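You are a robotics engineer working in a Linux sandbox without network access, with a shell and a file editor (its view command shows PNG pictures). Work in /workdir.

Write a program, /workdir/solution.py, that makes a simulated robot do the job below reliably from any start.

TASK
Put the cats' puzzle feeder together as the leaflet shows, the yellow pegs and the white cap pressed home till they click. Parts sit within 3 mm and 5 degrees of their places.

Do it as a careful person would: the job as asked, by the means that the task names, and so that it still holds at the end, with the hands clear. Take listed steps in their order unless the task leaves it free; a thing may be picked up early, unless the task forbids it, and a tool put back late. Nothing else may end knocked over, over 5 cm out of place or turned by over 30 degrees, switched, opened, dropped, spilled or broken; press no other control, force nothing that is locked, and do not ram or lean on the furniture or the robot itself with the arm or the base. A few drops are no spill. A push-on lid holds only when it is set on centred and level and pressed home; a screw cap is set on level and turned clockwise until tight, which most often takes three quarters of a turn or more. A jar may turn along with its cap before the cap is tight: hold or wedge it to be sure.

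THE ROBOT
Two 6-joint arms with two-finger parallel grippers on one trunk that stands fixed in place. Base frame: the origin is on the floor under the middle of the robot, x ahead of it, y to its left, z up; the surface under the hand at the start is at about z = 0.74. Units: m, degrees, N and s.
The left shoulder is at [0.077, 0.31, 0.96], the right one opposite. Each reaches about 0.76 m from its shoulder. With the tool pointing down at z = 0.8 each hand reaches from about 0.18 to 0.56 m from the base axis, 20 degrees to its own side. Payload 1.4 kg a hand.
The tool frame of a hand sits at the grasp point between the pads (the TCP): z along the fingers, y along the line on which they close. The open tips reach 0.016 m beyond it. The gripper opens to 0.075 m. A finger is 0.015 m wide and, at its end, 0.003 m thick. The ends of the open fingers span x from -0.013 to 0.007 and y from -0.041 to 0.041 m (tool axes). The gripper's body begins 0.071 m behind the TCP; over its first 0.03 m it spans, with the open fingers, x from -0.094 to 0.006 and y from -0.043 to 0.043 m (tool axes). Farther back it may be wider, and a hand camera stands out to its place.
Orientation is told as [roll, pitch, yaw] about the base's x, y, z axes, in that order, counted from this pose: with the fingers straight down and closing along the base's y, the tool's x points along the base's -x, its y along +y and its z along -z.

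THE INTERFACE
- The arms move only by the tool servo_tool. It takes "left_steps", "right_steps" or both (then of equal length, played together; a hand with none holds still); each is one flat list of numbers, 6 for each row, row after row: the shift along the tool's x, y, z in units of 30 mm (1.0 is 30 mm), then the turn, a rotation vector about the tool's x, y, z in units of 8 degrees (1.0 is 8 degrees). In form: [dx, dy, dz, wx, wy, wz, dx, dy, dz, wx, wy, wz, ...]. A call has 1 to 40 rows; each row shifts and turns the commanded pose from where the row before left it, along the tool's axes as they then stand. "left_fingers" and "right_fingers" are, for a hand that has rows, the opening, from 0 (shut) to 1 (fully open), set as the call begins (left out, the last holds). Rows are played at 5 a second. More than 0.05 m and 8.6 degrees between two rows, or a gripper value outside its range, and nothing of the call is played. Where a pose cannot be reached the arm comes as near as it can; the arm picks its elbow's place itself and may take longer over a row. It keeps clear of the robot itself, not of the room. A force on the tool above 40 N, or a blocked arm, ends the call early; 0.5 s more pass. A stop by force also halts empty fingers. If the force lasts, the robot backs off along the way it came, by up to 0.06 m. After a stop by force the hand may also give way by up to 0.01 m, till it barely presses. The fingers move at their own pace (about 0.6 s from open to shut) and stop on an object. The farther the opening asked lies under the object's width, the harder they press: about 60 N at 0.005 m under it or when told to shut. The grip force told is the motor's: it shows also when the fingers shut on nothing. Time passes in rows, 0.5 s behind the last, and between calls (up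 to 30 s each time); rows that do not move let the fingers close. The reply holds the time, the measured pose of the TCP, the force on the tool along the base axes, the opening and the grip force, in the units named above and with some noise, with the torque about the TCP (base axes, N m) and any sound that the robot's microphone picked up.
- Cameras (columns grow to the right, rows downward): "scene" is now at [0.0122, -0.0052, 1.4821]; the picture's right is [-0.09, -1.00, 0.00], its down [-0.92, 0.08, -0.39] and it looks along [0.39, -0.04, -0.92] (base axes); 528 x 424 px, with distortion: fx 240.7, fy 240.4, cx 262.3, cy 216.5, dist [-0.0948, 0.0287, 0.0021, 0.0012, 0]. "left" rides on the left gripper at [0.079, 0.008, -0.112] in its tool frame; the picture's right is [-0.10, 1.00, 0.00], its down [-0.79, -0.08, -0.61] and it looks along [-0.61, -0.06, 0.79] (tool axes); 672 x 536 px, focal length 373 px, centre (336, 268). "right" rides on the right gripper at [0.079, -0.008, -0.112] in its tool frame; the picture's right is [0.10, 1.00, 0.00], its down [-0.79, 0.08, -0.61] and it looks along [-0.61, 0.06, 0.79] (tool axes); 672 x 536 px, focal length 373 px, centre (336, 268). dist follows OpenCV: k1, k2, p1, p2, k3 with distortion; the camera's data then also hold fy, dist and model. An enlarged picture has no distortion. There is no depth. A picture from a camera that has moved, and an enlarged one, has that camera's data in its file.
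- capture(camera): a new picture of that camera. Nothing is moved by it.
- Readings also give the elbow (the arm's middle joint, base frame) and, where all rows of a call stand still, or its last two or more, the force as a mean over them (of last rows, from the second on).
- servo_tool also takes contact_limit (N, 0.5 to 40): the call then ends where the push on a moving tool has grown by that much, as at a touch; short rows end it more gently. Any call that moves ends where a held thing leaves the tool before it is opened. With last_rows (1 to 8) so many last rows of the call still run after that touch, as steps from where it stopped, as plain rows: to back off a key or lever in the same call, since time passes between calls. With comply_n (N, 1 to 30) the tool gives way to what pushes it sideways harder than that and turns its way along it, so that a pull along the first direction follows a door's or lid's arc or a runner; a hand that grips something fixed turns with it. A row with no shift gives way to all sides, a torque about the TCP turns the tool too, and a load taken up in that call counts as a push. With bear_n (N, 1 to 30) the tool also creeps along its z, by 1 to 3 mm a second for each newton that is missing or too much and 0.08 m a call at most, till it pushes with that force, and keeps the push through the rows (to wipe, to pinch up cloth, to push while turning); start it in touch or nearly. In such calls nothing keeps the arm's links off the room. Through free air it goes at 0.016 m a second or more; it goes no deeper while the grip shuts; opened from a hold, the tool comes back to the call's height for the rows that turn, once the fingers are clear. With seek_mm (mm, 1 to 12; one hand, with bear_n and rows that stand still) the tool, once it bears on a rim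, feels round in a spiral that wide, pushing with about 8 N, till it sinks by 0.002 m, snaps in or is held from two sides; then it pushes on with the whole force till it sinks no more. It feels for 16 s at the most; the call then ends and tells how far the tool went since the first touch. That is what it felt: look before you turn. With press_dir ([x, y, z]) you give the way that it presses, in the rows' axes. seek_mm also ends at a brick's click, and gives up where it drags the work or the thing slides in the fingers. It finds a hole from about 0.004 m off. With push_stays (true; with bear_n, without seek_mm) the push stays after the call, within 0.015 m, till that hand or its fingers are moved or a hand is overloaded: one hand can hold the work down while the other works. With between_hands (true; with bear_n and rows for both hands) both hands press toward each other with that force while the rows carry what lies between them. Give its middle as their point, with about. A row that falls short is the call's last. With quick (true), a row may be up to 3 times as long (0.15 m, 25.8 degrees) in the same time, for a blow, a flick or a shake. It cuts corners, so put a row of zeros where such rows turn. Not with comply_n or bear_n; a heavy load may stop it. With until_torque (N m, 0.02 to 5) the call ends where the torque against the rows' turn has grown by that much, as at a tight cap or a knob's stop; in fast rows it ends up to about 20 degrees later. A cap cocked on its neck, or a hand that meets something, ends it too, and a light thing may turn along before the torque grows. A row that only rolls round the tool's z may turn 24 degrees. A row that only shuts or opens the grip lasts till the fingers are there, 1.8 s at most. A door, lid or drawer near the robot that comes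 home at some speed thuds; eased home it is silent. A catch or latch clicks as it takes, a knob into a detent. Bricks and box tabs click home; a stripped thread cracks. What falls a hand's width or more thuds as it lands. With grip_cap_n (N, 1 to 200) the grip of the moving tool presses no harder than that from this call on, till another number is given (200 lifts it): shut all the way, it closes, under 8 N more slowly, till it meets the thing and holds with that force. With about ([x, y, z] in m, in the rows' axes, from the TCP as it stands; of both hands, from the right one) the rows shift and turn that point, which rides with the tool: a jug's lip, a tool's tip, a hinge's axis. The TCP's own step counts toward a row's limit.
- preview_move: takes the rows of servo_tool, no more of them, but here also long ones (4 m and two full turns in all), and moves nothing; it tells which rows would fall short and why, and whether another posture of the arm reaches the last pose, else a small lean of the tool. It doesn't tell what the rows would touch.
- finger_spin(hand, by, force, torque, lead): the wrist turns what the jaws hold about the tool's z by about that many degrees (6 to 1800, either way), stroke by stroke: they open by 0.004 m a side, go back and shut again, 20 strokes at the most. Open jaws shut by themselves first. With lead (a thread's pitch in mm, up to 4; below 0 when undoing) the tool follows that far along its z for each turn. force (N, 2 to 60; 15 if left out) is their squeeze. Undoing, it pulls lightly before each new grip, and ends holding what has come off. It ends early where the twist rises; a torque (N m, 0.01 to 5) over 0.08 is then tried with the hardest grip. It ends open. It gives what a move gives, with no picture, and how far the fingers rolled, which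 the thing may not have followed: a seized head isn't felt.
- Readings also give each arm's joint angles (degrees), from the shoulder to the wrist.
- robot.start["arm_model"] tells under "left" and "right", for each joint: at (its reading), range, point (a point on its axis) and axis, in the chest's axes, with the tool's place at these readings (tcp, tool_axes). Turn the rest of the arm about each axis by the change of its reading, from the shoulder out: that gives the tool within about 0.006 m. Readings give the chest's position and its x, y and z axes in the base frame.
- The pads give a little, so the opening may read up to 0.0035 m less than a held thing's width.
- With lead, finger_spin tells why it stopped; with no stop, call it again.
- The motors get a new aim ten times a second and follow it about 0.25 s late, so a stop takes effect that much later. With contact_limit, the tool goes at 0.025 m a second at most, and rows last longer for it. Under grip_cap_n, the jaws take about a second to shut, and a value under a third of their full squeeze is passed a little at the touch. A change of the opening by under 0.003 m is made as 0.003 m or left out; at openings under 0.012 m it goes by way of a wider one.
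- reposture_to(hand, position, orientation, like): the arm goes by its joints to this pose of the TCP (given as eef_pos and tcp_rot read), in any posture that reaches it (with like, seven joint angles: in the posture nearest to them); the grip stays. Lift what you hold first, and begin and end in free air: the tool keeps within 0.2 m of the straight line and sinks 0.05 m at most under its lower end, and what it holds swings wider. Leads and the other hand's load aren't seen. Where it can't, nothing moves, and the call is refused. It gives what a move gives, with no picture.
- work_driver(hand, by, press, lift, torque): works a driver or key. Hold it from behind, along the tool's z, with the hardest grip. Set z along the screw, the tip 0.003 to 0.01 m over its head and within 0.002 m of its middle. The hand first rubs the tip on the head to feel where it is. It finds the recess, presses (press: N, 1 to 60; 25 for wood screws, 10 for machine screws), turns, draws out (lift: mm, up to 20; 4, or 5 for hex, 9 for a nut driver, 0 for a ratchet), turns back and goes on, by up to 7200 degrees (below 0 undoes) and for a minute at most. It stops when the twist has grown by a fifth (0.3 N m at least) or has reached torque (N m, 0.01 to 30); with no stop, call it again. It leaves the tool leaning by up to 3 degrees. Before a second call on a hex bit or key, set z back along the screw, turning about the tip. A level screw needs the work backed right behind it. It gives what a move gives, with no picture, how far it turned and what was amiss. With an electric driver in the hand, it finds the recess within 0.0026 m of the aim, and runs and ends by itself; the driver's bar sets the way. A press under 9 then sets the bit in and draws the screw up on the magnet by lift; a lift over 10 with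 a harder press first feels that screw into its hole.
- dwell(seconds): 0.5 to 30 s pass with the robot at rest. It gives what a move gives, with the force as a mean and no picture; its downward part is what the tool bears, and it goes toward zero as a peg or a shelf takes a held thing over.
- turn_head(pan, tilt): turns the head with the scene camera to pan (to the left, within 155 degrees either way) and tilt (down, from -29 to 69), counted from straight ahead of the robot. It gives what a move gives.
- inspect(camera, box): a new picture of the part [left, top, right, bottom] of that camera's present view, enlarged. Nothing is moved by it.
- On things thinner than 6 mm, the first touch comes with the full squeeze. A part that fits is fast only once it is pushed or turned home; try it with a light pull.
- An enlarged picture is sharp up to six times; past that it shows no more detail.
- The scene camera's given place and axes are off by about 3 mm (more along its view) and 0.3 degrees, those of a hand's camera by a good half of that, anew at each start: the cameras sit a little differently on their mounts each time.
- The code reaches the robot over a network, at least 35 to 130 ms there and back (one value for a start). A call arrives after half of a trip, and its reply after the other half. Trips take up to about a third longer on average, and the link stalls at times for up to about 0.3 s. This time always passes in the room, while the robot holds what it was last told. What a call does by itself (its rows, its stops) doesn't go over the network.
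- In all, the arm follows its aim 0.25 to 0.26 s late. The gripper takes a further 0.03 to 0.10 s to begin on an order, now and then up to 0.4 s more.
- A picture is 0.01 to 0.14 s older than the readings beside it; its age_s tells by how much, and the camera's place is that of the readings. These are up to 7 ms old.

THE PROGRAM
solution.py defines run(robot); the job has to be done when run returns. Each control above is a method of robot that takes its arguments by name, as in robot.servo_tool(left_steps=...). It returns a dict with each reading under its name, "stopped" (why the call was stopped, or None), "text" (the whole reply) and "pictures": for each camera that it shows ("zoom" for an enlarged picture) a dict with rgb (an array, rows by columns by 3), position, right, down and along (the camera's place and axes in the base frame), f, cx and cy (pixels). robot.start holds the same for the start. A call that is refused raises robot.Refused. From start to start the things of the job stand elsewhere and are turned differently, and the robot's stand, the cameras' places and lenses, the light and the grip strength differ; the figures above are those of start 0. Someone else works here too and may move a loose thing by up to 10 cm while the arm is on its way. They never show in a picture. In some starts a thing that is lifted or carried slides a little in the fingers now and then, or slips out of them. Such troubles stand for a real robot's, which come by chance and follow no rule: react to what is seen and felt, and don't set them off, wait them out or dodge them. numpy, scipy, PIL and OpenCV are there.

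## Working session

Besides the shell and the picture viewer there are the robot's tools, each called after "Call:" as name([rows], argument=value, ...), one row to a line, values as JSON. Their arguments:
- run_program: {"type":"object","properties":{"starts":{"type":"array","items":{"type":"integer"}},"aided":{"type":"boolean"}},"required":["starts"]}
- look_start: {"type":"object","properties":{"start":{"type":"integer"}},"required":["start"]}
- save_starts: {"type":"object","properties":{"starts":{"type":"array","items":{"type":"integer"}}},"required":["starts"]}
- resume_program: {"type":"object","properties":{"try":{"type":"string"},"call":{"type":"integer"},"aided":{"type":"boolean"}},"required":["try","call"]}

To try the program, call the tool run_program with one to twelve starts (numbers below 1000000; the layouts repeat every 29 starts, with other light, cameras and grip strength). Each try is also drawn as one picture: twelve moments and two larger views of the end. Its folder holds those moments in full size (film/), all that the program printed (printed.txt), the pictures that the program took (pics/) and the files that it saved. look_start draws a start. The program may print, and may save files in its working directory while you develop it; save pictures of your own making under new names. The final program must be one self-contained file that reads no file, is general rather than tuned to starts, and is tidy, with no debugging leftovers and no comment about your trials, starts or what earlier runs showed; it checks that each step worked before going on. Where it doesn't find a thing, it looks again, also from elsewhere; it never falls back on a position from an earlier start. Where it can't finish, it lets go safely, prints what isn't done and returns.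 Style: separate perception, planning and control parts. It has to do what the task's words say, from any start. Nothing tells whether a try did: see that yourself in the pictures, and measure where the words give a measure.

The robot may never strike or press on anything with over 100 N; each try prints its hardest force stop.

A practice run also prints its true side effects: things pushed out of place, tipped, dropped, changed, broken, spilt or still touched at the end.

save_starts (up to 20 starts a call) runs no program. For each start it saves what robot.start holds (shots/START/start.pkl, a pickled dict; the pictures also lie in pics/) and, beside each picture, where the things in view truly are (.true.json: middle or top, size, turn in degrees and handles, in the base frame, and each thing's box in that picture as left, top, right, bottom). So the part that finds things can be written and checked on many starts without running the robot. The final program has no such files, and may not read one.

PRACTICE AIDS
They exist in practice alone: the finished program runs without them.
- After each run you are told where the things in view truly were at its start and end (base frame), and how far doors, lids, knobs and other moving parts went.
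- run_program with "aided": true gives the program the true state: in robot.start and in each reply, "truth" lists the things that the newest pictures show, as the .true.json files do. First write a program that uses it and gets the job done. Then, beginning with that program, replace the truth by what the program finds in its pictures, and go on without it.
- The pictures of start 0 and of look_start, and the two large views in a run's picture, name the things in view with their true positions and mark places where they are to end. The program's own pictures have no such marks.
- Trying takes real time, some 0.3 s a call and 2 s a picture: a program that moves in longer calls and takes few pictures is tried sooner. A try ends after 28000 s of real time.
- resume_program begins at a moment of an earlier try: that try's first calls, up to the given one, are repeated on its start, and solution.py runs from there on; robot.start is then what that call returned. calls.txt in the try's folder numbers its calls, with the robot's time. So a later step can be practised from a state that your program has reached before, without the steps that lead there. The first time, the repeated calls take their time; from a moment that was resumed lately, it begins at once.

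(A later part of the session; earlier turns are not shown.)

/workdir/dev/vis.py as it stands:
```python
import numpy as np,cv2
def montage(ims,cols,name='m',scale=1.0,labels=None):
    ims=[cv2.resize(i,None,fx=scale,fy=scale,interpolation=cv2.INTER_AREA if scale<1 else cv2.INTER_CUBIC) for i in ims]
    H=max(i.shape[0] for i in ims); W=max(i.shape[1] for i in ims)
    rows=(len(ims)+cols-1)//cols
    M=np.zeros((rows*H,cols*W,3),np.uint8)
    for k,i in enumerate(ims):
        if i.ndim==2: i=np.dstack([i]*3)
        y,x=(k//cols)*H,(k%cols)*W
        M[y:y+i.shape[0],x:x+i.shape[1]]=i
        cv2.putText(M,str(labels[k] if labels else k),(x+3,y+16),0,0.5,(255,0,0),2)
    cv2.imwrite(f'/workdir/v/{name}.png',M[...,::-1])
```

Call:
run_program(starts=[0,1,2,3,4,5,6,8,9,10,13,14], aided=true)

```text
start 0: the program ran to its end; ended at 1395 s after 1252 calls; force stops 0; side effects: none; picture: runs/020_start0/film.png
truly, at the start (base frame, m): puzzle board middle [0.49, -0.049, 0.773], turned -135.0 degrees; treat cup middle [0.461, 0.209, 0.764], turned -170.0 degrees; cup lid middle [0.286, 0.275, 0.754], turned -71.0 degrees; treat cup middle [0.443, 0.411, 0.758], turned 97.0 degrees; cup lid middle [0.53, 0.317, 0.76], turned -90.0 degrees; treat cup middle [0.561, 0.416, 0.758], turned 158.0 degrees; cup lid middle [0.55, 0.248, 0.76], turned -10.0 degrees; paw tunnel middle [0.61, -0.42, 0.777], turned -90.0 degrees; paddle spinner middle [0.48, -0.457, 0.76], turned -135.0 degrees; puzzle peg middle [0.348, -0.347, 0.747], turned -165.0 degrees; puzzle peg middle [0.662, -0.327, 0.752], turned -74.0 degrees; puzzle peg middle [0.555, -0.393, 0.754], turned 95.0 degrees; puzzle peg middle [0.66, -0.359, 0.753], turned 56.0 degrees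; axle cap middle [0.363, -0.426, 0.749], turned -146.0 degrees; cup board middle [0.53, 0.275, 0.743], turned -90.0 degrees; spinner board middle [0.53, -0.385, 0.75], turned -90.0 degrees
truly, at the end (base frame, m): puzzle board middle [0.355, -0.023, 0.773], turned -178.0 degrees; treat cup middle [0.358, -0.079, 0.77], turned 152.0 degrees; cup lid middle [0.269, -0.082, 0.795], turned -73.0 degrees; treat cup middle [0.448, -0.075, 0.77], turned 63.0 degrees; cup lid middle [0.358, -0.08, 0.795], turned -147.0 degrees; treat cup middle [0.268, -0.083, 0.77], turned 70.0 degrees; cup lid middle [0.449, -0.076, 0.795], turned -33.0 degrees; paw tunnel middle [0.453, 0.028, 0.784], turned 2.0 degrees; paddle spinner middle [0.255, 0.018, 0.78], turned -42.0 degrees; puzzle peg middle [0.382, 0.0, 0.783], turned 158.0 degrees; puzzle peg middle [0.328, 0.05, 0.783], turned -144.0 degrees; puzzle peg middle [0.38, 0.052, 0.783], turned -37.0 degrees; puzzle peg middle [0.33, -0.002, 0.783], turned -169.0 degrees; axle cap middle [0.255, 0.018, 0.806], turned -43.0 degrees
Setback: the right hand doesn't see the cup where it was
Setback: the cap hasn't clicked
Setback: no spinner is to be seen
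Setback: no spinner is to be seen
Setback: no spinner is to be seen
Setback: no spinner is to be seen
Setback: no spinner is to be seen
Setback: no spinner is to be seen
Setback: no spinner is to be seen
Setback: no spinner is to be seen
Not seated: 1 x spinner, 1 x cap

start 1: the program ran to its end; ended at 975 s after 846 calls; force stops 0; side effects: none; picture: runs/020_start1/film.png
truly, at the start (base frame, m): puzzle board middle [0.45, 0.035, 0.773], turned -47.0 degrees; treat cup middle [0.274, 0.274, 0.758], turned -152.0 degrees; cup lid middle [0.397, 0.378, 0.759], turned -155.0 degrees; treat cup middle [0.517, 0.371, 0.764], turned 96.0 degrees; cup lid middle [0.487, 0.513, 0.754], turned -71.0 degrees; cup lid middle [0.59, 0.507, 0.754], turned -155.0 degrees; paw tunnel middle [0.572, -0.199, 0.77], turned -80.0 degrees; paddle spinner middle [0.522, -0.377, 0.76], turned -100.0 degrees; puzzle peg middle [0.369, -0.238, 0.747], turned 3.0 degrees; puzzle peg middle [0.652, -0.28, 0.753], turned -125.0 degrees; puzzle peg middle [0.519, -0.291, 0.753], turned -145.0 degrees; puzzle peg middle [0.61, -0.285, 0.753], turned -93.0 degrees; axle cap middle [0.372, -0.313, 0.749], turned 29.0 degrees; cup board middle [0.53, 0.375, 0.743], turned -90.0 degrees; spinner board middle [0.541, -0.299, 0.75], turned -87.0 degrees
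truly, at the end (base frame, m): puzzle board middle [0.411, 0.042, 0.773], turned -34.0 degrees; treat cup middle [0.369, 0.139, 0.77], turned 167.0 degrees; cup lid middle [0.441, 0.089, 0.795], turned 123.0 degrees; treat cup middle [0.517, 0.038, 0.77], turned 53.0 degrees; cup lid middle [0.516, 0.038, 0.795], turned -136.0 degrees; treat cup middle [0.442, 0.089, 0.77], turned -105.0 degrees; cup lid middle [0.368, 0.139, 0.795], turned -169.0 degrees; paw tunnel middle [0.302, 0.058, 0.784], turned -34.0 degrees; paddle spinner middle [0.466, -0.051, 0.78], turned -77.0 degrees; puzzle peg middle [0.419, 0.011, 0.783], turned 61.0 degrees; puzzle peg middle [0.347, -0.003, 0.783], turned -123.0 degrees; puzzle peg middle [0.39, -0.032, 0.783], turned -48.0 degrees; puzzle peg middle [0.376, 0.04, 0.783], turned 11.0 degrees; axle cap middle [0.467, -0.051, 0.805], turned 81.0 degrees
Setback: the left hand doesn't see the lid where it was
Setback: the cap hasn't clicked
The feeder is put together.

start 2: the program ran to its end; ended at 874 s after 782 calls; force stops 0; side effects: none; picture: runs/020_start2/film.png
truly, at the start (base frame, m): puzzle board middle [0.551, 0.035, 0.773], turned 73.0 degrees; treat cup middle [0.331, 0.28, 0.758], turned -66.0 degrees; cup lid middle [0.426, 0.378, 0.76], turned 105.0 degrees; treat cup middle [0.53, 0.335, 0.764], turned -90.0 degrees; cup lid middle [0.589, 0.405, 0.76], turned -78.0 degrees; treat cup middle [0.458, 0.509, 0.758], turned 139.0 degrees; cup lid middle [0.632, 0.522, 0.754], turned -5.0 degrees; paw tunnel middle [0.593, -0.275, 0.777], turned -7.0 degrees; paddle spinner middle [0.509, -0.365, 0.76], turned 0.0 degrees; puzzle peg middle [0.369, -0.261, 0.747], turned 127.0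 degrees; puzzle peg middle [0.487, -0.259, 0.753], turned 105.0 degrees; puzzle peg middle [0.508, -0.205, 0.753], turned -91.0 degrees; puzzle peg middle [0.498, -0.295, 0.753], turned -26.0 degrees; axle cap middle [0.349, -0.331, 0.749], turned -70.0 degrees; spinner board middle [0.53, -0.285, 0.75], turned -90.0 degrees; cup board middle [0.53, 0.375, 0.743], turned -90.0 degrees
truly, at the end (base frame, m): puzzle board middle [0.339, 0.001, 0.773], turned 113.0 degrees; treat cup middle [0.289, -0.021, 0.77], turned -117.0 degrees; cup lid middle [0.323, -0.104, 0.795], turned 29.0 degrees; treat cup middle [0.254, 0.062, 0.77], turned -169.0 degrees; cup lid middle [0.288, -0.021, 0.795], turned -174.0 degrees; treat cup middle [0.323, -0.103, 0.77], turned 56.0 degrees; cup lid middle [0.253, 0.062, 0.795], turned -143.0 degrees; paw tunnel middle [0.422, -0.072, 0.784], turned -68.0 degrees; paddle spinner middle [0.344, 0.109, 0.78], turned 68.0 degrees; puzzle peg middle [0.418, 0.004, 0.783], turned -33.0 degrees; puzzle peg middle [0.35, 0.032, 0.783], turned -13.0 degrees; puzzle peg middle [0.398, 0.052, 0.783], turned -93.0 degrees; puzzle peg middle [0.37, -0.017, 0.783], turned -71.0 degrees; axle cap middle [0.344, 0.109, 0.805], turned -72.0 degrees
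Setback: the lid has moved
Setback: the lid has moved
Setback: the right hand doesn't see the peg where it was
Setback: the right fingers shut to 0.0000 m instead of 0.0090 m
Setback: the right fingers shut to 0.0000 m instead of 0.0160 m
Setback: the right fingers shut to 0.0224 m instead of 0.0180 m
The feeder is put together.

start 3: the program ran to its end; ended at 709 s after 642 calls; force stops 0; side effects: none; picture: runs/020_start3/film.png
truly, at the start (base frame, m): puzzle board middle [0.434, 0.001, 0.773], turned -66.0 degrees; treat cup middle [0.457, 0.268, 0.764], turned -33.0 degrees; cup lid middle [0.349, 0.322, 0.754], turned 110.0 degrees; treat cup middle [0.53, 0.285, 0.764], turned -90.0 degrees; cup lid middle [0.501, 0.362, 0.76], turned 71.0 degrees; treat cup middle [0.613, 0.285, 0.764], turned -90.0 degrees; cup lid middle [0.6, 0.411, 0.759], turned 24.0 degrees; paw tunnel middle [0.614, -0.417, 0.773], turned -82.0 degrees; paddle spinner middle [0.485, -0.405, 0.76], turned -172.0 degrees; puzzle peg middle [0.388, -0.25, 0.747], turned -156.0 degrees; puzzle peg middle [0.5, -0.283, 0.777], turned 0.0 degrees; puzzle peg middle [0.558, -0.392, 0.753], turned 153.0 degrees; puzzle peg middle [0.579, -0.308, 0.753], turned 80.0 degrees; axle cap middle [0.283, -0.367, 0.749], turned 23.0 degrees; cup board middle [0.53, 0.325, 0.743], turned -90.0 degrees; spinner board middle [0.53, -0.335, 0.75], turned -90.0 degrees
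truly, at the end (base frame, m): puzzle board middle [0.401, 0.012, 0.773], turned -51.0 degrees; treat cup middle [0.443, 0.047, 0.77], turned -69.0 degrees; cup lid middle [0.499, -0.024, 0.795], turned 59.0 degrees; treat cup middle [0.5, -0.024, 0.77], turned -118.0 degrees; cup lid middle [0.443, 0.047, 0.795], turned 27.0 degrees; treat cup middle [0.387, 0.115, 0.77], turned -153.0 degrees; cup lid middle [0.386, 0.114, 0.795], turned -103.0 degrees; paw tunnel middle [0.3, 0.059, 0.784], turned -51.0 degrees; paddle spinner middle [0.427, -0.094, 0.78], turned -96.0 degrees; puzzle peg middle [0.359, -0.054, 0.783], turned 155.0 degrees; puzzle peg middle [0.399, -0.021, 0.783], turned 45.0 degrees; puzzle peg middle [0.366, 0.019, 0.783], turned -55.0 degrees; puzzle peg middle [0.325, -0.013, 0.783], turned 23.0 degrees; axle cap middle [0.427, -0.094, 0.805], turned 129.0 degrees
The feeder is put together.

start 4: the program ran to its end; ended at 886 s after 731 calls; force stops 0; side effects: none; picture: runs/020_start4/film.png
truly, at the start (base frame, m): puzzle board middle [0.508, 0.083, 0.773], turned -52.0 degrees; treat cup middle [0.247, 0.261, 0.758], turned 166.0 degrees; cup lid middle [0.4, 0.384, 0.76], turned -166.0 degrees; treat cup middle [0.532, 0.345, 0.764], turned -53.0 degrees; cup lid middle [0.532, 0.465, 0.758], turned -35.0 degrees; cup lid middle [0.634, 0.44, 0.76], turned 141.0 degrees; paw tunnel middle [0.564, -0.151, 0.768], turned 176.0 degrees; paddle spinner middle [0.515, -0.32, 0.76], turned -45.0 degrees; puzzle peg middle [0.348, -0.232, 0.748], turned 155.0 degrees; puzzle peg middle [0.689, -0.31, 0.747], turned -177.0 degrees; puzzle peg middle [0.424, -0.434, 0.748], turned -96.0 degrees; puzzle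 peg middle [0.66, -0.256, 0.752], turned 46.0 degrees; axle cap middle [0.306, -0.323, 0.749], turned -24.0 degrees; cup board middle [0.53, 0.375, 0.743], turned -90.0 degrees; spinner board middle [0.53, -0.285, 0.75], turned -90.0 degrees
truly, at the end (base frame, m): puzzle board middle [0.429, 0.072, 0.773], turned -26.0 degrees; treat cup middle [0.372, 0.161, 0.77], turned 149.0 degrees; cup lid middle [0.454, 0.122, 0.795], turned 159.0 degrees; treat cup middle [0.534, 0.083, 0.77], turned -86.0 degrees; cup lid middle [0.534, 0.084, 0.795], turned -121.0 degrees; treat cup middle [0.453, 0.122, 0.77], turned -125.0 degrees; cup lid middle [0.372, 0.162, 0.795], turned 126.0 degrees; paw tunnel middle [0.317, 0.073, 0.784], turned 154.0 degrees; paddle spinner middle [0.497, -0.012, 0.78], turned 19.0 degrees; puzzle peg middle [0.441, 0.042, 0.783], turned -43.0 degrees; puzzle peg middle [0.394, 0.064, 0.783], turned -20.0 degrees; puzzle peg middle [0.418, -0.005, 0.783], turned 145.0 degrees; puzzle peg middle [0.371, 0.018, 0.783], turned -148.0 degrees; axle cap middle [0.497, -0.012, 0.805], turned 99.0 degrees
Setback: the left hand doesn't see the cup where it was
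The feeder is put together.

start 5: the program ran to its end; ended at 778 s after 664 calls; force stops 0; side effects: none; picture: runs/020_start5/film.png
truly, at the start (base frame, m): puzzle board middle [0.536, 0.019, 0.773], turned -99.0 degrees; treat cup middle [0.32, 0.299, 0.758], turned 16.0 degrees; cup lid middle [0.329, 0.385, 0.754], turned -2.0 degrees; treat cup middle [0.525, 0.517, 0.758], turned 157.0 degrees; treat cup middle [0.613, 0.335, 0.764], turned -90.0 degrees; cup lid middle [0.624, 0.508, 0.754], turned -123.0 degrees; paw tunnel middle [0.648, -0.384, 0.767], turned -174.0 degrees; paddle spinner middle [0.515, -0.32, 0.76], turned -45.0 degrees; puzzle peg middle [0.382, -0.211, 0.749], turned -87.0 degrees; puzzle peg middle [0.585, -0.209, 0.753], turned -86.0 degrees; puzzle peg middle [0.526, -0.16, 0.748], turned -75.0 degrees; puzzle peg middle [0.394, -0.354, 0.751], turned -128.0 degrees; axle cap middle [0.292, -0.307, 0.749], turned -160.0 degrees; cup board middle [0.53, 0.375, 0.743], turned -90.0 degrees; spinner board middle [0.53, -0.285, 0.75], turned -90.0 degrees
truly, at the end (base frame, m): puzzle board middle [0.339, 0.029, 0.773], turned -110.0 degrees; treat cup middle [0.391, 0.009, 0.77], turned -23.0 degrees; cup lid middle [0.329, 0.385, 0.754], turned -2.0 degrees; treat cup middle [0.36, -0.076, 0.77], turned 68.0 degrees; cup lid middle [0.36, -0.076, 0.795], turned 108.0 degrees; treat cup middle [0.421, 0.094, 0.77], turned -96.0 degrees; cup lid middle [0.624, 0.508, 0.754], turned -123.0 degrees; paw tunnel middle [0.648, -0.384, 0.767], turned -174.0 degrees; paddle spinner middle [0.515, -0.32, 0.76], turned -45.0 degrees; puzzle peg middle [0.382, -0.211, 0.749], turned -87.0 degrees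; puzzle peg middle [0.585, -0.209, 0.753], turned -86.0 degrees; puzzle peg middle [0.526, -0.19, 0.748], turned 98.0 degrees; puzzle peg middle [0.394, -0.354, 0.751], turned -128.0 degrees; axle cap middle [0.292, -0.307, 0.749], turned -160.0 degrees
Setback: no cup is to be seen
Setback: no cup is to be seen
Setback: no cup is to be seen
Setback: no cup is to be seen
Setback: no cup is to be seen
Setback: no cup is to be seen
Not seated: 1 x cup, 3 x lid, 1 x tunnel, 4 x peg, 1 x spinner, 1 x cap

start 6: the program ran to its end; ended at 1447 s after 1335 calls; force stops 0; side effects: none; picture: runs/020_start6/film.png
truly, at the start (base frame, m): puzzle board middle [0.517, 0.111, 0.773], turned 165.0 degrees; treat cup middle [0.276, 0.286, 0.758], turned -146.0 degrees; cup lid middle [0.33, 0.476, 0.754], turned 58.0 degrees; treat cup middle [0.48, 0.357, 0.764], turned 67.0 degrees; cup lid middle [0.485, 0.45, 0.76], turned 138.0 degrees; treat cup middle [0.551, 0.338, 0.764], turned -98.0 degrees; cup lid middle [0.565, 0.462, 0.76], turned -84.0 degrees; paw tunnel middle [0.61, -0.32, 0.777], turned -90.0 degrees; paddle spinner middle [0.526, -0.34, 0.76], turned -171.0 degrees; puzzle peg middle [0.422, -0.197, 0.753], turned 37.0 degrees; puzzle peg middle [0.516, -0.206, 0.753], turned -86.0 degrees; puzzle peg middle [0.527, -0.27, 0.753], turned -126.0 degrees; puzzle peg middle [0.641, -0.404, 0.747], turned -81.0 degrees; axle cap middle [0.435, -0.32, 0.755], turned 0.0 degrees; cup board middle [0.474, 0.389, 0.743], turned -98.0 degrees; spinner board middle [0.53, -0.285, 0.75], turned -90.0 degrees
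truly, at the end (base frame, m): puzzle board middle [0.341, 0.01, 0.773], turned 112.0 degrees; cup lid middle [0.323, -0.094, 0.795], turned -24.0 degrees; treat cup middle [0.29, -0.012, 0.77], turned 8.0 degrees; cup lid middle [0.289, -0.011, 0.795], turned 64.0 degrees; treat cup middle [0.323, -0.095, 0.77], turned -161.0 degrees; cup lid middle [0.255, 0.072, 0.795], turned 108.0 degrees; paw tunnel middle [0.422, -0.066, 0.784], turned -69.0 degrees; paddle spinner middle [0.347, 0.118, 0.78], turned -113.0 degrees; puzzle peg middle [0.42, 0.011, 0.783], turned -44.0 degrees; puzzle peg middle [0.4, 0.06, 0.783], turned -15.0 degrees; puzzle peg middle [0.371, -0.008, 0.783], turned -24.0 degrees; puzzle peg middle [0.352, 0.04, 0.783], turned 65.0 degrees; axle cap middle [0.347, 0.118, 0.806], turned 106.0 degrees; cup board middle [0.474, 0.389, 0.743], turned -98.0 degrees
Setback: the cap can't be seated as it is held
Setback: the cap hasn't clicked
Setback: no spinner is to be seen
Setback: the right hand doesn't see the spinner where it was
Setback: the spinner doesn't sit right
Setback: no spinner is to be seen
Setback: no spinner is to be seen
Setback: no spinner is to be seen
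Not seated: 1 x spinner, 1 x cap

start 8: the program ran to its end; ended at 801 s after 731 calls; force stops 1, the hardest at 40 N; side effects: none; picture: runs/020_start8/film.png
truly, at the start (base frame, m): puzzle board middle [0.448, -0.028, 0.773], turned -64.0 degrees; treat cup middle [0.455, 0.322, 0.764], turned -72.0 degrees; cup lid middle [0.329, 0.362, 0.754], turned -18.0 degrees; treat cup middle [0.471, 0.472, 0.758], turned 55.0 degrees; cup lid middle [0.54, 0.336, 0.76], turned -75.0 degrees; treat cup middle [0.618, 0.328, 0.764], turned 154.0 degrees; cup lid middle [0.626, 0.42, 0.758], turned 166.0 degrees; paw tunnel middle [0.61, -0.37, 0.777], turned -90.0 degrees; paddle spinner middle [0.518, -0.382, 0.76], turned 20.0 degrees; puzzle peg middle [0.446, -0.332, 0.753], turned 126.0 degrees; puzzle peg middle [0.625, -0.204, 0.748], turned -102.0 degrees; puzzle peg middle [0.575, -0.314, 0.753], turned -110.0 degrees; puzzle peg middle [0.581, -0.223, 0.748], turned -116.0 degrees; axle cap middle [0.435, -0.37, 0.755], turned 0.0 degrees; spinner board middle [0.53, -0.335, 0.75], turned -90.0 degrees; cup board middle [0.53, 0.325, 0.743], turned -90.0 degrees
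truly, at the end (base frame, m): puzzle board middle [0.422, 0.033, 0.773], turned -46.0 degrees; treat cup middle [0.462, 0.071, 0.77], turned -101.0 degrees; cup lid middle [0.462, 0.071, 0.795], turned -58.0 degrees; treat cup middle [0.399, 0.137, 0.77], turned 8.0 degrees; cup lid middle [0.524, 0.005, 0.795], turned -103.0 degrees; treat cup middle [0.525, 0.005, 0.77], turned 140.0 degrees; cup lid middle [0.398, 0.137, 0.795], turned 163.0 degrees; paw tunnel middle [0.318, 0.071, 0.784], turned -46.0 degrees; paddle spinner middle [0.457, -0.07, 0.78], turned 90.0 degrees; puzzle peg middle [0.423, 0.0, 0.783], turned -21.0 degrees; puzzle peg middle [0.386, -0.036, 0.783], turned -1.0 degrees; puzzle peg middle [0.35, 0.001, 0.783], turned -31.0 degrees; puzzle peg middle [0.388, 0.037, 0.784], turned 174.0 degrees; axle cap middle [0.457, -0.07, 0.805], turned 47.0 degrees
Setback: the cup can't be seated as it is held
The feeder is put together.

start 9: the program ran to its end; ended at 616 s after 589 calls; force stops 0; side effects: none; picture: runs/020_start9/film.png
truly, at the start (base frame, m): puzzle board middle [0.435, -0.048, 0.773], turned 99.0 degrees; treat cup middle [0.432, 0.226, 0.764], turned -87.0 degrees; cup lid middle [0.441, 0.391, 0.754], turned -82.0 degrees; treat cup middle [0.529, 0.409, 0.758], turned -98.0 degrees; cup lid middle [0.507, 0.254, 0.76], turned -135.0 degrees; treat cup middle [0.598, 0.234, 0.764], turned -87.0 degrees; cup lid middle [0.594, 0.316, 0.76], turned -87.0 degrees; paw tunnel middle [0.702, -0.389, 0.768], turned 99.0 degrees; paddle spinner middle [0.521, -0.468, 0.76], turned 169.0 degrees; puzzle peg middle [0.39, -0.334, 0.747], turned 179.0 degrees; puzzle peg middle [0.678, -0.454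, 0.749], turned -83.0 degrees; puzzle peg middle [0.554, -0.39, 0.753], turned -36.0 degrees; puzzle peg middle [0.664, -0.326, 0.752], turned 61.0 degrees; axle cap middle [0.435, -0.42, 0.755], turned 0.0 degrees; spinner board middle [0.53, -0.385, 0.75], turned -90.0 degrees; cup board middle [0.513, 0.27, 0.743], turned -87.0 degrees
truly, at the end (base frame, m): puzzle board middle [0.368, -0.019, 0.773], turned 121.0 degrees; treat cup middle [0.321, -0.048, 0.77], turned -120.0 degrees; cup lid middle [0.276, 0.03, 0.795], turned -139.0 degrees; treat cup middle [0.368, -0.125, 0.77], turned -129.0 degrees; cup lid middle [0.368, -0.124, 0.795], turned -141.0 degrees; treat cup middle [0.275, 0.029, 0.77], turned -154.0 degrees; cup lid middle [0.321, -0.048, 0.795], turned -140.0 degrees; paw tunnel middle [0.461, -0.08, 0.784], turned 121.0 degrees; paddle spinner middle [0.521, -0.468, 0.76], turned 169.0 degrees; puzzle peg middle [0.402, -0.032, 0.783], turned -128.0 degrees; puzzle peg middle [0.678, -0.454, 0.749], turned -83.0 degrees; puzzle peg middle [0.446, -0.005, 0.783], turned -24.0 degrees; puzzle peg middle [0.746, -0.346, 0.748], turned 174.0 degrees; axle cap middle [0.435, -0.42, 0.755], turned 0.0 degrees
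Setback: the right fingers shut to 0.0000 m instead of 0.0090 m
Setback: no peg can be reached
Setback: no peg can be reached
Setback: no peg can be reached
Setback: no peg can be reached
Setback: no peg can be reached
Setback: no peg can be reached
Setback: no peg can be reached
Setback: no peg can be reached
Not seated: 2 x peg, 1 x spinner, 1 x cap

start 10: the program ran to its end; ended at 602 s after 551 calls; force stops 0; side effects: none; picture: runs/020_start10/film.png
truly, at the start (base frame, m): puzzle board middle [0.481, -0.133, 0.773], turned 161.0 degrees; treat cup middle [0.474, 0.162, 0.764], turned -100.0 degrees; cup lid middle [0.35, 0.215, 0.754], turned -43.0 degrees; treat cup middle [0.58, 0.185, 0.764], turned -90.0 degrees; cup lid middle [0.539, 0.358, 0.754], turned -31.0 degrees; treat cup middle [0.663, 0.185, 0.764], turned -90.0 degrees; cup lid middle [0.574, 0.265, 0.76], turned -7.0 degrees; paw tunnel middle [0.705, -0.561, 0.768], turned -153.0 degrees; paddle spinner middle [0.565, -0.47, 0.76], turned -45.0 degrees; puzzle peg middle [0.416, -0.387, 0.747], turned -154.0 degrees; puzzle peg middle [0.691, -0.41, 0.753], turned 94.0 degrees; puzzle peg middle [0.644, -0.414, 0.765], turned -179.0 degrees; puzzle peg middle [0.722, -0.365, 0.747], turned 6.0 degrees; axle cap middle [0.417, -0.477, 0.749], turned -139.0 degrees; spinner board middle [0.58, -0.435, 0.75], turned -90.0 degrees; cup board middle [0.58, 0.225, 0.743], turned -90.0 degrees
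truly, at the end (base frame, m): puzzle board middle [0.353, -0.033, 0.773], turned 96.0 degrees; treat cup middle [0.309, -0.127, 0.77], turned -144.0 degrees; cup lid middle [0.299, -0.039, 0.795], turned -82.0 degrees; treat cup middle [0.3, -0.039, 0.77], turned -137.0 degrees; cup lid middle [0.309, -0.127, 0.795], turned -92.0 degrees; treat cup middle [0.288, 0.051, 0.77], turned -110.0 degrees; cup lid middle [0.288, 0.052, 0.795], turned -60.0 degrees; paw tunnel middle [0.703, -0.581, 0.768], turned -142.0 degrees; paddle spinner middle [0.565, -0.47, 0.76], turned -45.0 degrees; puzzle peg middle [0.416, -0.387, 0.747], turned -154.0 degrees; puzzle peg middle [0.691, -0.41, 0.753], turned 94.0 degrees; puzzle peg middle [0.644, -0.414, 0.765], turned -179.0 degrees; puzzle peg middle [0.722, -0.365, 0.747], turned 6.0 degrees; axle cap middle [0.417, -0.477, 0.749], turned -139.0 degrees
Setback: the left hand doesn't see the lid where it was
Setback: the right fingers shut to 0.0088 m instead of 0.0033 m
Setback: the right fingers shut to 0.0086 m instead of 0.0033 m
Setback: the right fingers shut to 0.0097 m instead of 0.0033 m
Setback: the right fingers shut to 0.0081 m instead of 0.0033 m
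Setback: the right fingers shut to 0.0084 m instead of 0.0033 m
Setback: the right fingers shut to 0.0079 m instead of 0.0033 m
Setback: the right fingers shut to 0.0084 m instead of 0.0033 m
Setback: the right fingers shut to 0.0086 m instead of 0.0033 m
Setback: the right fingers shut to 0.0099 m instead of 0.0033 m
Not seated: 1 x tunnel, 4 x peg, 1 x spinner, 1 x cap

start 13: the program ran to its end; ended at 799 s after 713 calls; force stops 0; side effects: none; picture: runs/020_start13/film.png
truly, at the start (base frame, m): puzzle board middle [0.434, 0.07, 0.773], turned -19.0 degrees; treat cup middle [0.39, 0.264, 0.758], turned -81.0 degrees; cup lid middle [0.273, 0.347, 0.754], turned 131.0 degrees; treat cup middle [0.541, 0.355, 0.764], turned 27.0 degrees; cup lid middle [0.541, 0.451, 0.76], turned -120.0 degrees; treat cup middle [0.613, 0.335, 0.764], turned -90.0 degrees; cup lid middle [0.613, 0.417, 0.76], turned -90.0 degrees; paw tunnel middle [0.617, -0.395, 0.767], turned 163.0 degrees; paddle spinner middle [0.522, -0.286, 0.76], turned -114.0 degrees; puzzle peg middle [0.442, -0.287, 0.753], turned 38.0 degrees; puzzle peg middle [0.671, -0.263, 0.747], turned 2.0 degrees; puzzle peg middle [0.586, -0.208, 0.753], turned -89.0 degrees; puzzle peg middle [0.448, -0.357, 0.753], turned -64.0 degrees; axle cap middle [0.435, -0.32, 0.755], turned 0.0 degrees; cup board middle [0.53, 0.375, 0.743], turned -90.0 degrees; spinner board middle [0.53, -0.285, 0.75], turned -90.0 degrees
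truly, at the end (base frame, m): puzzle board middle [0.415, 0.065, 0.773], turned -27.0 degrees; treat cup middle [0.52, 0.073, 0.77], turned -114.0 degrees; cup lid middle [0.44, 0.114, 0.795], turned 30.0 degrees; treat cup middle [0.44, 0.113, 0.77], turned -14.0 degrees; cup lid middle [0.52, 0.073, 0.795], turned -137.0 degrees; treat cup middle [0.36, 0.154, 0.77], turned -115.0 degrees; cup lid middle [0.359, 0.154, 0.795], turned -145.0 degrees; paw tunnel middle [0.304, 0.067, 0.784], turned 153.0 degrees; paddle spinner middle [0.521, -0.293, 0.76], turned -115.0 degrees; puzzle peg middle [0.426, 0.034, 0.783], turned -51.0 degrees; puzzle peg middle [0.709, -0.262, 0.748], turned 180.0 degrees; puzzle peg middle [0.357, 0.011, 0.783], turned -99.0 degrees; puzzle peg middle [0.403, -0.012, 0.783], turned -40.0 degrees; axle cap middle [0.433, -0.324, 0.755], turned -2.0 degrees
Setback: the peg has moved
Setback: the right hand doesn't see the peg where it was
Setback: the peg has moved
Setback: the peg has moved
Setback: no peg can be reached
Setback: the peg has moved
Setback: the peg has moved
Setback: the right fingers shut to 0.0000 m instead of 0.0150 m
Setback: no peg can be reached
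Not seated: 1 x peg, 1 x spinner, 1 x cap

start 14: the program ran to its end; ended at 842 s after 793 calls; force stops 0; side effects: none; picture: runs/020_start14/film.png
truly, at the start (base frame, m): puzzle board middle [0.499, 0.04, 0.773], turned -24.0 degrees; treat cup middle [0.267, 0.262, 0.758], turned 126.0 degrees; cup lid middle [0.387, 0.492, 0.754], turned 3.0 degrees; treat cup middle [0.603, 0.418, 0.764], turned 96.0 degrees; cup lid middle [0.453, 0.423, 0.76], turned -179.0 degrees; cup lid middle [0.51, 0.515, 0.754], turned -55.0 degrees; paw tunnel middle [0.61, -0.325, 0.777], turned -90.0 degrees; paddle spinner middle [0.509, -0.368, 0.76], turned -125.0 degrees; puzzle peg middle [0.413, -0.253, 0.753], turned -3.0 degrees; puzzle peg middle [0.515, -0.208, 0.753], turned 96.0 degrees; puzzle peg middle [0.422, -0.341, 0.753], turned 67.0 degrees; puzzle peg middle [0.613, -0.276, 0.754], turned -113.0 degrees; axle cap middle [0.368, -0.328, 0.749], turned 68.0 degrees; spinner board middle [0.53, -0.289, 0.75], turned -90.0 degrees; cup board middle [0.536, 0.361, 0.743], turned -86.0 degrees
truly, at the end (base frame, m): puzzle board middle [0.414, 0.053, 0.773], turned -50.0 degrees; treat cup middle [0.458, 0.088, 0.77], turned -176.0 degrees; cup lid middle [0.4, 0.157, 0.795], turned -59.0 degrees; treat cup middle [0.514, 0.02, 0.77], turned 35.0 degrees; cup lid middle [0.513, 0.021, 0.795], turned 156.0 degrees; treat cup middle [0.4, 0.158, 0.77], turned 62.0 degrees; cup lid middle [0.457, 0.088, 0.795], turned -104.0 degrees; paw tunnel middle [0.314, 0.099, 0.784], turned -51.0 degrees; paddle spinner middle [0.441, -0.052, 0.78], turned -95.0 degrees; puzzle peg middle [0.38, 0.061, 0.783], turned 159.0 degrees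; puzzle peg middle [0.373, -0.012, 0.783], turned -60.0 degrees; puzzle peg middle [0.413, 0.021, 0.783], turned -55.0 degrees; puzzle peg middle [0.34, 0.027, 0.783], turned -115.0 degrees; axle cap middle [0.442, -0.052, 0.805], turned 102.0 degrees
Setback: the right fingers shut to 0.0000 m instead of 0.0160 m
Setback: the right fingers shut to 0.0000 m instead of 0.0090 m
Setback: no peg can be reached
The feeder is put together.
```

```bash
cd /workdir; for s in 0 6 1; do echo == $s; n=$(grep -n "PICK cap" runs/020_start$s/log.txt | head -1 | cut -d: -f1); tail -n +$n runs/020_start$s/log.txt | grep -vE "    go " | cut -c1-200 | head -42; done
```

```text
== 0
703 PICK cap [364.7 -422.6 747.6] t 71.58 merit -0.40 right r0.32 tilt42 spin-33 lean-26 m26 (0, 0, 2, 0, 9, 0, 12, -30, 0) w18+14 scoop0
705   part cap [-2.2 3.5 1.2] turn 16.09 score 0.50
705 PICK cap [364.7 -422.6 745.6] t 87.49 merit -2.48 right r0.32 tilt27 spin114 lean-25 m4 (0, 0, 2, 0, 9, 0, 12, 60, 0) w18+14 scoop0
707   part cap [0.1 -1.4 5.9] turn 87.94 score 0.56
707 PICK cap [364.7 -422.6 745.3] t 0.48 merit -0.03 right r0.33 tilt0 spin-7 lean0 m42 (0, 0, 2, 0, 9, 0, 9, 0, 0) w18+14 scoop0
711   part cap [-1.3 -0.9 5.1] turn 4.46 score 0.83
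713   check cap [-0.4 0.0 -0.9] turn 0.58 score 0.77
715   reached r [-0.0 0.4 -1.9 | 0.2 -0.2 -0.4] along 1.86
716   grip 16.80
718   held cap [1.6 -0.2 0.8 | 0.1 -0.7 -0.5] score 0.73
718 ONWARD Seating -0.22 right r0.38 tilt1 spin12 lean-0 m32 [256.1 24.3 814.5]
721   held cap [0.3 -0.1 -0.5 | -0.3 -1.1 -0.4] score 0.54
722   board [-0.1 0.2 -0.2 | 0.0 0.0 0.1] share 0.69
724   held cap [0.1 -0.0 -0.2 | 0.2 -0.2 -0.5] score 0.54
725   board [-0.4 0.5 -0.5 | 0.0 0.1 -0.0] share 0.68
728   press 4 3 False z 76.83
729   held cap [0.2 -0.0 -0.3 | 0.1 0.1 -0.4] score 0.65
730   board [-0.5 1.3 -0.0 | 0.0 0.1 0.1] share 0.68
730 landed cap foot-entry [-0.4 -2.8 -6.4] miss [-1.2 -6.3 0.0] tilt 0.52
731   press 30 8 False z 73.39
732 SETBACK the right arm was stopped: stopped in row 2 (right hand): the force on the tool changed by as much as was asked; the commanded pose now lies on the row's line, as far along as the tool got
732   eased z 76.46
733   held cap [0.1 -0.0 -0.1 | -0.0 -0.2 -0.5] score 0.66
733   depth 6.29
734   press 30 20 False z 72.59
735   press 30 20 False z 71.69
736   press 30 20 False z 71.69
737 SETBACK the right arm was stopped: stopped in row 2 (right hand): the force on the tool changed by as much as was asked; the commanded pose now lies on the row's line, as far along as the tool got
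737   eased z 76.14
738   let go z 77.33
740   board [1.5 -2.8 0.3 | -0.0 -0.0 -0.2] share 0.71
741   check cap [-0.3 -2.7 2.8] turn 0.97 score 0.78
741 finish cap [-0.3 -2.7 2.8] 0.97 0.78
741 SETBACK the cap hasn't clicked
742   let go z 112.79
752 SURVEY real 1515 cpu 129 sim 896 [356.1 -20.0] -177.50 seated 11 loose 1 trays 4
762 SURVEY real 1528 cpu 133 sim 901 [355.8 -19.4] -177.49 seated 11 loose 1 trays 4
772 SURVEY real 1542 cpu 137 sim 907 [356.5 -20.4] -177.50 seated 11 loose 1 trays 4
802 SETBACK no spinner is to be seen
812 SURVEY real 1602 cpu 142 sim 954 [356.2 -19.8] -177.50 seated 11 loose 1 trays 4
822 SURVEY real 1617 cpu 147 sim 961 [355.8 -19.4] -177.51 seated 11 loose 1 trays 4
832 SURVEY real 1631 cpu 150 sim 968 [356.5 -20.4] -177.50 seated 11 loose 1 trays 4
== 6
605 PICK cap [432.6 -317.4 756.0] t 5.51 merit -0.04 right r0.37 tilt25 spin-7 lean-6 m51 (0, 0, 2, 0, 9, 0, 9, 20, 0) w18+14 scoop0
607   part cap [1.6 0.7 -2.0] turn 3.01 score 0.87
609   check cap [0.8 -0.8 -1.5] turn 1.16 score 0.82
611   reached r [-0.0 -0.7 -1.3 | -0.5 -0.1 -0.2] along 1.27
612   grip 16.80
614   held cap [1.8 0.0 -4.0 | 0.0 14.3 -0.2] score 0.81
614 ONWARD Seating -0.50 right r0.51 tilt36 spin68 lean34 m23 [348.0 120.8 811.1]
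617   held cap [2.2 -0.6 -4.7 | 0.2 -5.3 -0.4] score 0.75
618   board [-0.3 -1.6 1.2 | 0.2 0.4 0.2] share 0.71
620   held cap [-11.6 0.4 -9.9 | 0.5 8.8 -0.8] score 0.71
621   board [-1.0 0.8 0.1 | -0.0 0.2 0.2] share 0.70
624   press 4 3 False z 82.32
625   held cap [-0.2 0.4 0.9 | -0.1 3.7 0.2] score 0.70
626   board [0.1 0.2 -1.2 | -0.1 -0.0 0.1] share 0.72
626 landed cap foot-entry [-0.5 2.0 18.8] miss [-27.6 41.3 0.0] tilt 10.14
629 SETBACK the cap can't be seated as it is held
640   held cap [21.8 0.4 7.9 | 0.3 -41.3 -0.0] score 0.56
643   press 2 3 False z 18.12
644 SETBACK the right arm was stopped: stopped in row 2 (right hand): the force on the tool changed by as much as was asked; the commanded pose now lies on the row's line, as far along as the tool got
644   eased z 18.21
645   let go z 17.93
647   let go z 67.62
657 SURVEY real 1289 cpu 115 sim 769 [338.2 13.4] 111.37 seated 12 loose 1 trays 4
657 PICK cap [328.9 -244.4 749.4] t 3.09 merit -0.05 right r0.27 tilt20 spin41 lean11 m31 (0, 0, 2, 0, 9, 0, 9, 20, 0) w18+14 scoop0
659   part cap [1.4 -0.5 -0.0] turn 5.97 score 0.92
661   check cap [0.6 -0.6 -0.9] turn 0.08 score 0.80
663   reached r [0.2 0.2 -2.1 | -0.1 0.6 -0.0] along 2.12
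664   grip 16.80
666   held cap [-2.3 0.1 1.9 | -0.9 5.2 1.0] score 0.58
666 ONWARD Seating -0.21 right r0.51 tilt25 spin-34 lean-15 m26 [341.2 119.9 813.7]
669   held cap [2.1 -0.0 -3.5 | 0.2 8.6 -0.4] score 0.64
670   board [-0.7 0.2 1.7 | 0.2 0.1 0.0] share 0.73
672   held cap [0.2 -0.0 -0.3 | 0.2 -0.4 -0.2] score 0.64
673   board [-0.6 1.1 -0.4 | -0.0 -0.1 0.2] share 0.79
676   press 4 3 False z 82.99
677   held cap [0.1 0.0 -0.2 | 0.4 0.3 -0.5] score 0.64
678   board [-0.7 -0.0 -0.6 | -0.1 0.0 -0.1] share 0.79
678 landed cap foot-entry [2.1 1.3 2.2] miss [6.3 3.2 0.0] tilt 0.91
682   held cap [0.7 -0.3 -1.2 | 0.4 1.7 -0.5] score 0.66
683   board [1.8 -2.2 0.8 | 0.2 0.1 -0.1] share 0.69
685   held cap [-0.0 0.5 0.2 | -0.3 -0.5 0.6] score 0.66
686   board [0.0 -0.3 -0.4 | -0.1 0.2 0.1] share 0.71
== 1
680 PICK cap [373.8 -308.5 749.7] t 2.91 merit -0.01 right r0.31 tilt13 spin-7 lean-3 m49 (0, 0, 2, 0, 9, 0, 9, 10, 0) w18+14 scoop0
682   part cap [-7.6 -3.2 -1.0] turn 2.33 score 0.94
684   check cap [0.2 -0.3 -1.6] turn 0.53 score 0.82
686   reached r [0.8 -0.5 -2.5 | -0.2 0.1 0.1] along 2.50
687   grip 16.90
689   held cap [-0.9 -0.0 1.4 | -0.5 -1.3 0.0] score 0.74
689 ONWARD Seating -0.00 right r0.48 tilt8 spin5 lean0 m17 [471.7 -48.6 814.4]
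691   held cap [0.4 -0.1 -0.6 | -0.8 -1.7 0.1] score 0.72
692   board [-1.4 0.1 0.4 | 0.2 0.0 0.1] share 0.61
694   held cap [-0.3 0.0 0.5 | 0.0 1.7 -0.3] score 0.72
695   board [-0.2 -0.2 -0.2 | -0.0 -0.0 -0.0] share 0.65
698   press 4 3 False z 82.21
699   held cap [0.0 -0.0 -0.0 | -0.7 0.3 -0.1] score 0.71
700   board [0.4 -0.7 0.2 | -0.1 0.0 -0.1] share 0.68
700 landed cap foot-entry [1.5 1.9 -5.1] miss [-1.5 -0.7 0.0] tilt 2.03
701   press 30 8 False z 72.42
702 SETBACK the right arm was stopped: stopped in row 2 (right hand): the force on the tool changed by as much as was asked; the commanded pose now lies on the row's line, as far along as the tool got
702   eased z 76.16
703   held cap [-0.1 0.0 0.2 | -0.1 0.8 -0.2] score 0.72
703   depth 9.01
704   press 30 20 False z 68.94
705   press 30 20 False z 67.62
706   press 30 20 False z 67.04
707 SETBACK the right arm was stopped: stopped in row 2 (right hand): the force on the tool changed by as much as was asked; the commanded pose now lies on the row's line, as far along as the tool got
707   eased z 75.93
708   let go z 72.35
710   board [-1.6 -0.6 0.0 | 0.1 0.0 -0.6] share 0.64
711   check cap [0.2 0.8 3.7] turn 3.69 score 0.81
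711 finish cap [0.2 0.8 3.7] 3.69 0.81
711 SETBACK the cap hasn't clicked
712   let go z 110.81
722 SURVEY real 1441 cpu 133 sim 847 [415.2 44.9] -33.38 seated 11 loose 1 trays 4
732 SURVEY real 1454 cpu 137 sim 852 [414.5 45.0] -33.39 seated 11 loose 1 trays 4
742 SURVEY real 1467 cpu 140 sim 859 [416.0 44.8] -33.38 seated 11 loose 1 trays 4
769 PICK in place -2.11 right
771   part spinner [-1.3 -2.6 -0.1] turn 0.96 score 0.64
773   check spinner [-0.6 -0.4 -0.4] turn 0.06 score 0.68
775   reached r [5.7 0.7 -0.2 | 0.7 -0.6 -0.3] along 0.20
776   grip 21.10
777   held spinner [0.2 -0.1 -0.9 | 0.8 -0.3 -2.8] score 0.68
778   board [-6.6 0.6 -0.6 | -0.2 0.1 0.0] share 0.73
778 landed spinner foot-entry [0.8 0.8 -40.7] miss [-6.5 21.4 0.0] tilt 0.58
```

```bash
cd /workdir && grep -h END runs/020_*/log.txt; for s in 2 3 4 8 14; do echo == $s;  n=$(grep -n "PICK cap" runs/020_start$s/log.txt | tail -1 | cut -d: -f1); tail -n +$n runs/020_start$s/log.txt | grep -E "landed|press|ONWARD|eased|depth|!" | cut -c1-200 ; done; grep -h "!" runs/020_*/log.txt | grep -v snap | cut -c1-220 | head -30
```

```text
1252 END real 2179 cpu 243 sim 1394
846 END real 1679 cpu 162 sim 974
551 END real 935 cpu 106 sim 601
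713 END real 1316 cpu 130 sim 794
793 END real 1412 cpu 115 sim 841
782 END real 1471 cpu 148 sim 873
642 END real 1171 cpu 101 sim 708
731 END real 1485 cpu 149 sim 884
664 END real 1254 cpu 267 sim 777
1335 END real 2443 cpu 254 sim 1447
731 END real 1356 cpu 94 sim 800
589 END real 1042 cpu 109 sim 584
== 2
754 ONWARD Seating -0.09 right r0.51 tilt8 spin35 lean4 m9 [347.0 115.6 814.4]
763   press 4 3 False z 76.01
765 landed cap foot-entry [-1.5 1.3 -8.2] miss [-0.9 -5.5 0.0] tilt 1.25
766   press 30 8 False z 70.30
767   eased z 76.07
768   depth 10.24
769     ! ['heard: snap'] None
769   press 30 20 True z 67.53
770   eased z 72.13
== 3
618 ONWARD Seating -0.05 right r0.42 tilt8 spin5 lean0 m32 [426.0 -96.4 815.1]
627   press 4 3 False z 83.53
629 landed cap foot-entry [-0.2 0.6 -0.3] miss [-0.4 0.5 0.0] tilt 1.25
630     ! ['heard: snap'] None
630   press 30 8 True z 72.06
631   eased z 72.93
== 4
691 ONWARD Seating -0.13 right r0.52 tilt18 spin6 lean2 m19 [492.7 -18.1 815.3]
700   press 4 3 False z 83.30
702 landed cap foot-entry [0.6 -0.4 -0.6] miss [0.2 -0.8 0.0] tilt 4.66
703   press 30 8 False z 70.51
704   eased z 80.52
705   depth 2.99
715   press 4 3 False z 81.85
717 landed cap foot-entry [0.6 0.9 -0.7] miss [0.3 0.1 0.0] tilt 2.19
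718     ! ['heard: snap'] None
718   press 30 8 True z 69.16
719   eased z 71.71
== 8
706 ONWARD Seating -0.02 right r0.45 tilt13 spin3 lean1 m29 [451.8 -73.2 814.0]
715   press 4 3 False z 81.72
717 landed cap foot-entry [0.1 -0.3 -1.0] miss [-0.7 -0.9 0.0] tilt 3.17
718     ! ['heard: snap', 'stops so far: 1, the hardest at 40 N', 'stopped in row 8 (right hand): the force on the tool passed its limit at 40 N (the readings are from after the stop); the commanded p
719     ! ['stops so far: 1, the hardest at 40 N'] stopped in row 1 (right hand): the force on the tool changed by as much as was asked; the commanded pose now lies on the row's line, as far along as 
719   eased z 71.80
720     ! ['stops so far: 1, the hardest at 40 N'] None
721     ! ['stops so far: 1, the hardest at 40 N'] None
722     ! ['stops so far: 1, the hardest at 40 N'] None
723     ! ['stops so far: 1, the hardest at 40 N'] None
== 14
766 ONWARD Seating -0.02 right r0.46 tilt8 spin-2 lean-1 m23 [444.7 -52.3 813.3]
775   press 4 3 False z 74.92
777 landed cap foot-entry [2.1 1.4 -8.6] miss [-3.7 -2.5 0.0] tilt 0.38
778   press 30 8 False z 71.64
779   eased z 77.03
780   depth 6.86
781     ! ['heard: snap'] None
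781   press 30 20 True z 69.40
782   eased z 73.12
620     ! ['right hand out of reach, approached as far as the arm can: row 1 (row 1: the arm is stretched; short by 0.018 m and 0.0 degrees)'] None
596     ! ["right hand out of reach, approached as far as the arm can: row 2 (row 2: the arm can't take that pose from this posture; short by 0.013 m and 0.0 degrees)"] None
613     ! ['right hand out of reach, approached as far as the arm can: row 2 (row 2: the arm is stretched; short by 0.008 m and 1.0 degrees)'] None
693     ! ['right hand out of reach, approached as far as the arm can: row 1 (row 1: the arm is stretched; short by 0.006 m and 0.0 degrees)'] None
81     ! ["left hand out of reach, approached as far as the arm can: row 1 (row 1: the arm can't take that pose from this posture; short by 0.0 m and 4.0 degrees)"] None
204     ! ["left hand out of reach, approached as far as the arm can: row 4 (row 4: the arm can't take that pose from this posture; short by 0.009 m and 0.0 degrees)"] None
719     ! ['stops so far: 1, the hardest at 40 N'] stopped in row 1 (right hand): the force on the tool changed by as much as was asked; the commanded pose now lies on the row's line, as far along as the tool got
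720     ! ['stops so far: 1, the hardest at 40 N'] None
721     ! ['stops so far: 1, the hardest at 40 N'] None
722     ! ['stops so far: 1, the hardest at 40 N'] None
723     ! ['stops so far: 1, the hardest at 40 N'] None
351     ! ['right hand out of reach, approached as far as the arm can: row 7 (row 7: the arm is stretched; short by 0.028 m and 0.0 degrees)'] None
```

```bash
cd /workdir && ls runs/020_start0 | grep -v "^L" ; sed -n 728,740p runs/020_start0/calls.txt | cut -c1-300; cd dev; python3 lk.py 020_start0 718 729 733 741 020_start1 689 703 711 020_start3 618 628 c=3 s=.75
```

```text
calls.txt
film
film.png
log.txt
pics
printed.txt
solution.py
728 865.0 s servo_tool
729 865.1 s inspect
730 865.3 s capture
731 867.8 s servo_tool
732 868.7 s servo_tool
733 868.9 s inspect
734 873.6 s servo_tool
735 878.2 s servo_tool
736 882.8 s servo_tool
737 883.8 s servo_tool
738 885.4 s servo_tool
739 886.8 s servo_tool
740 886.9 s capture
```

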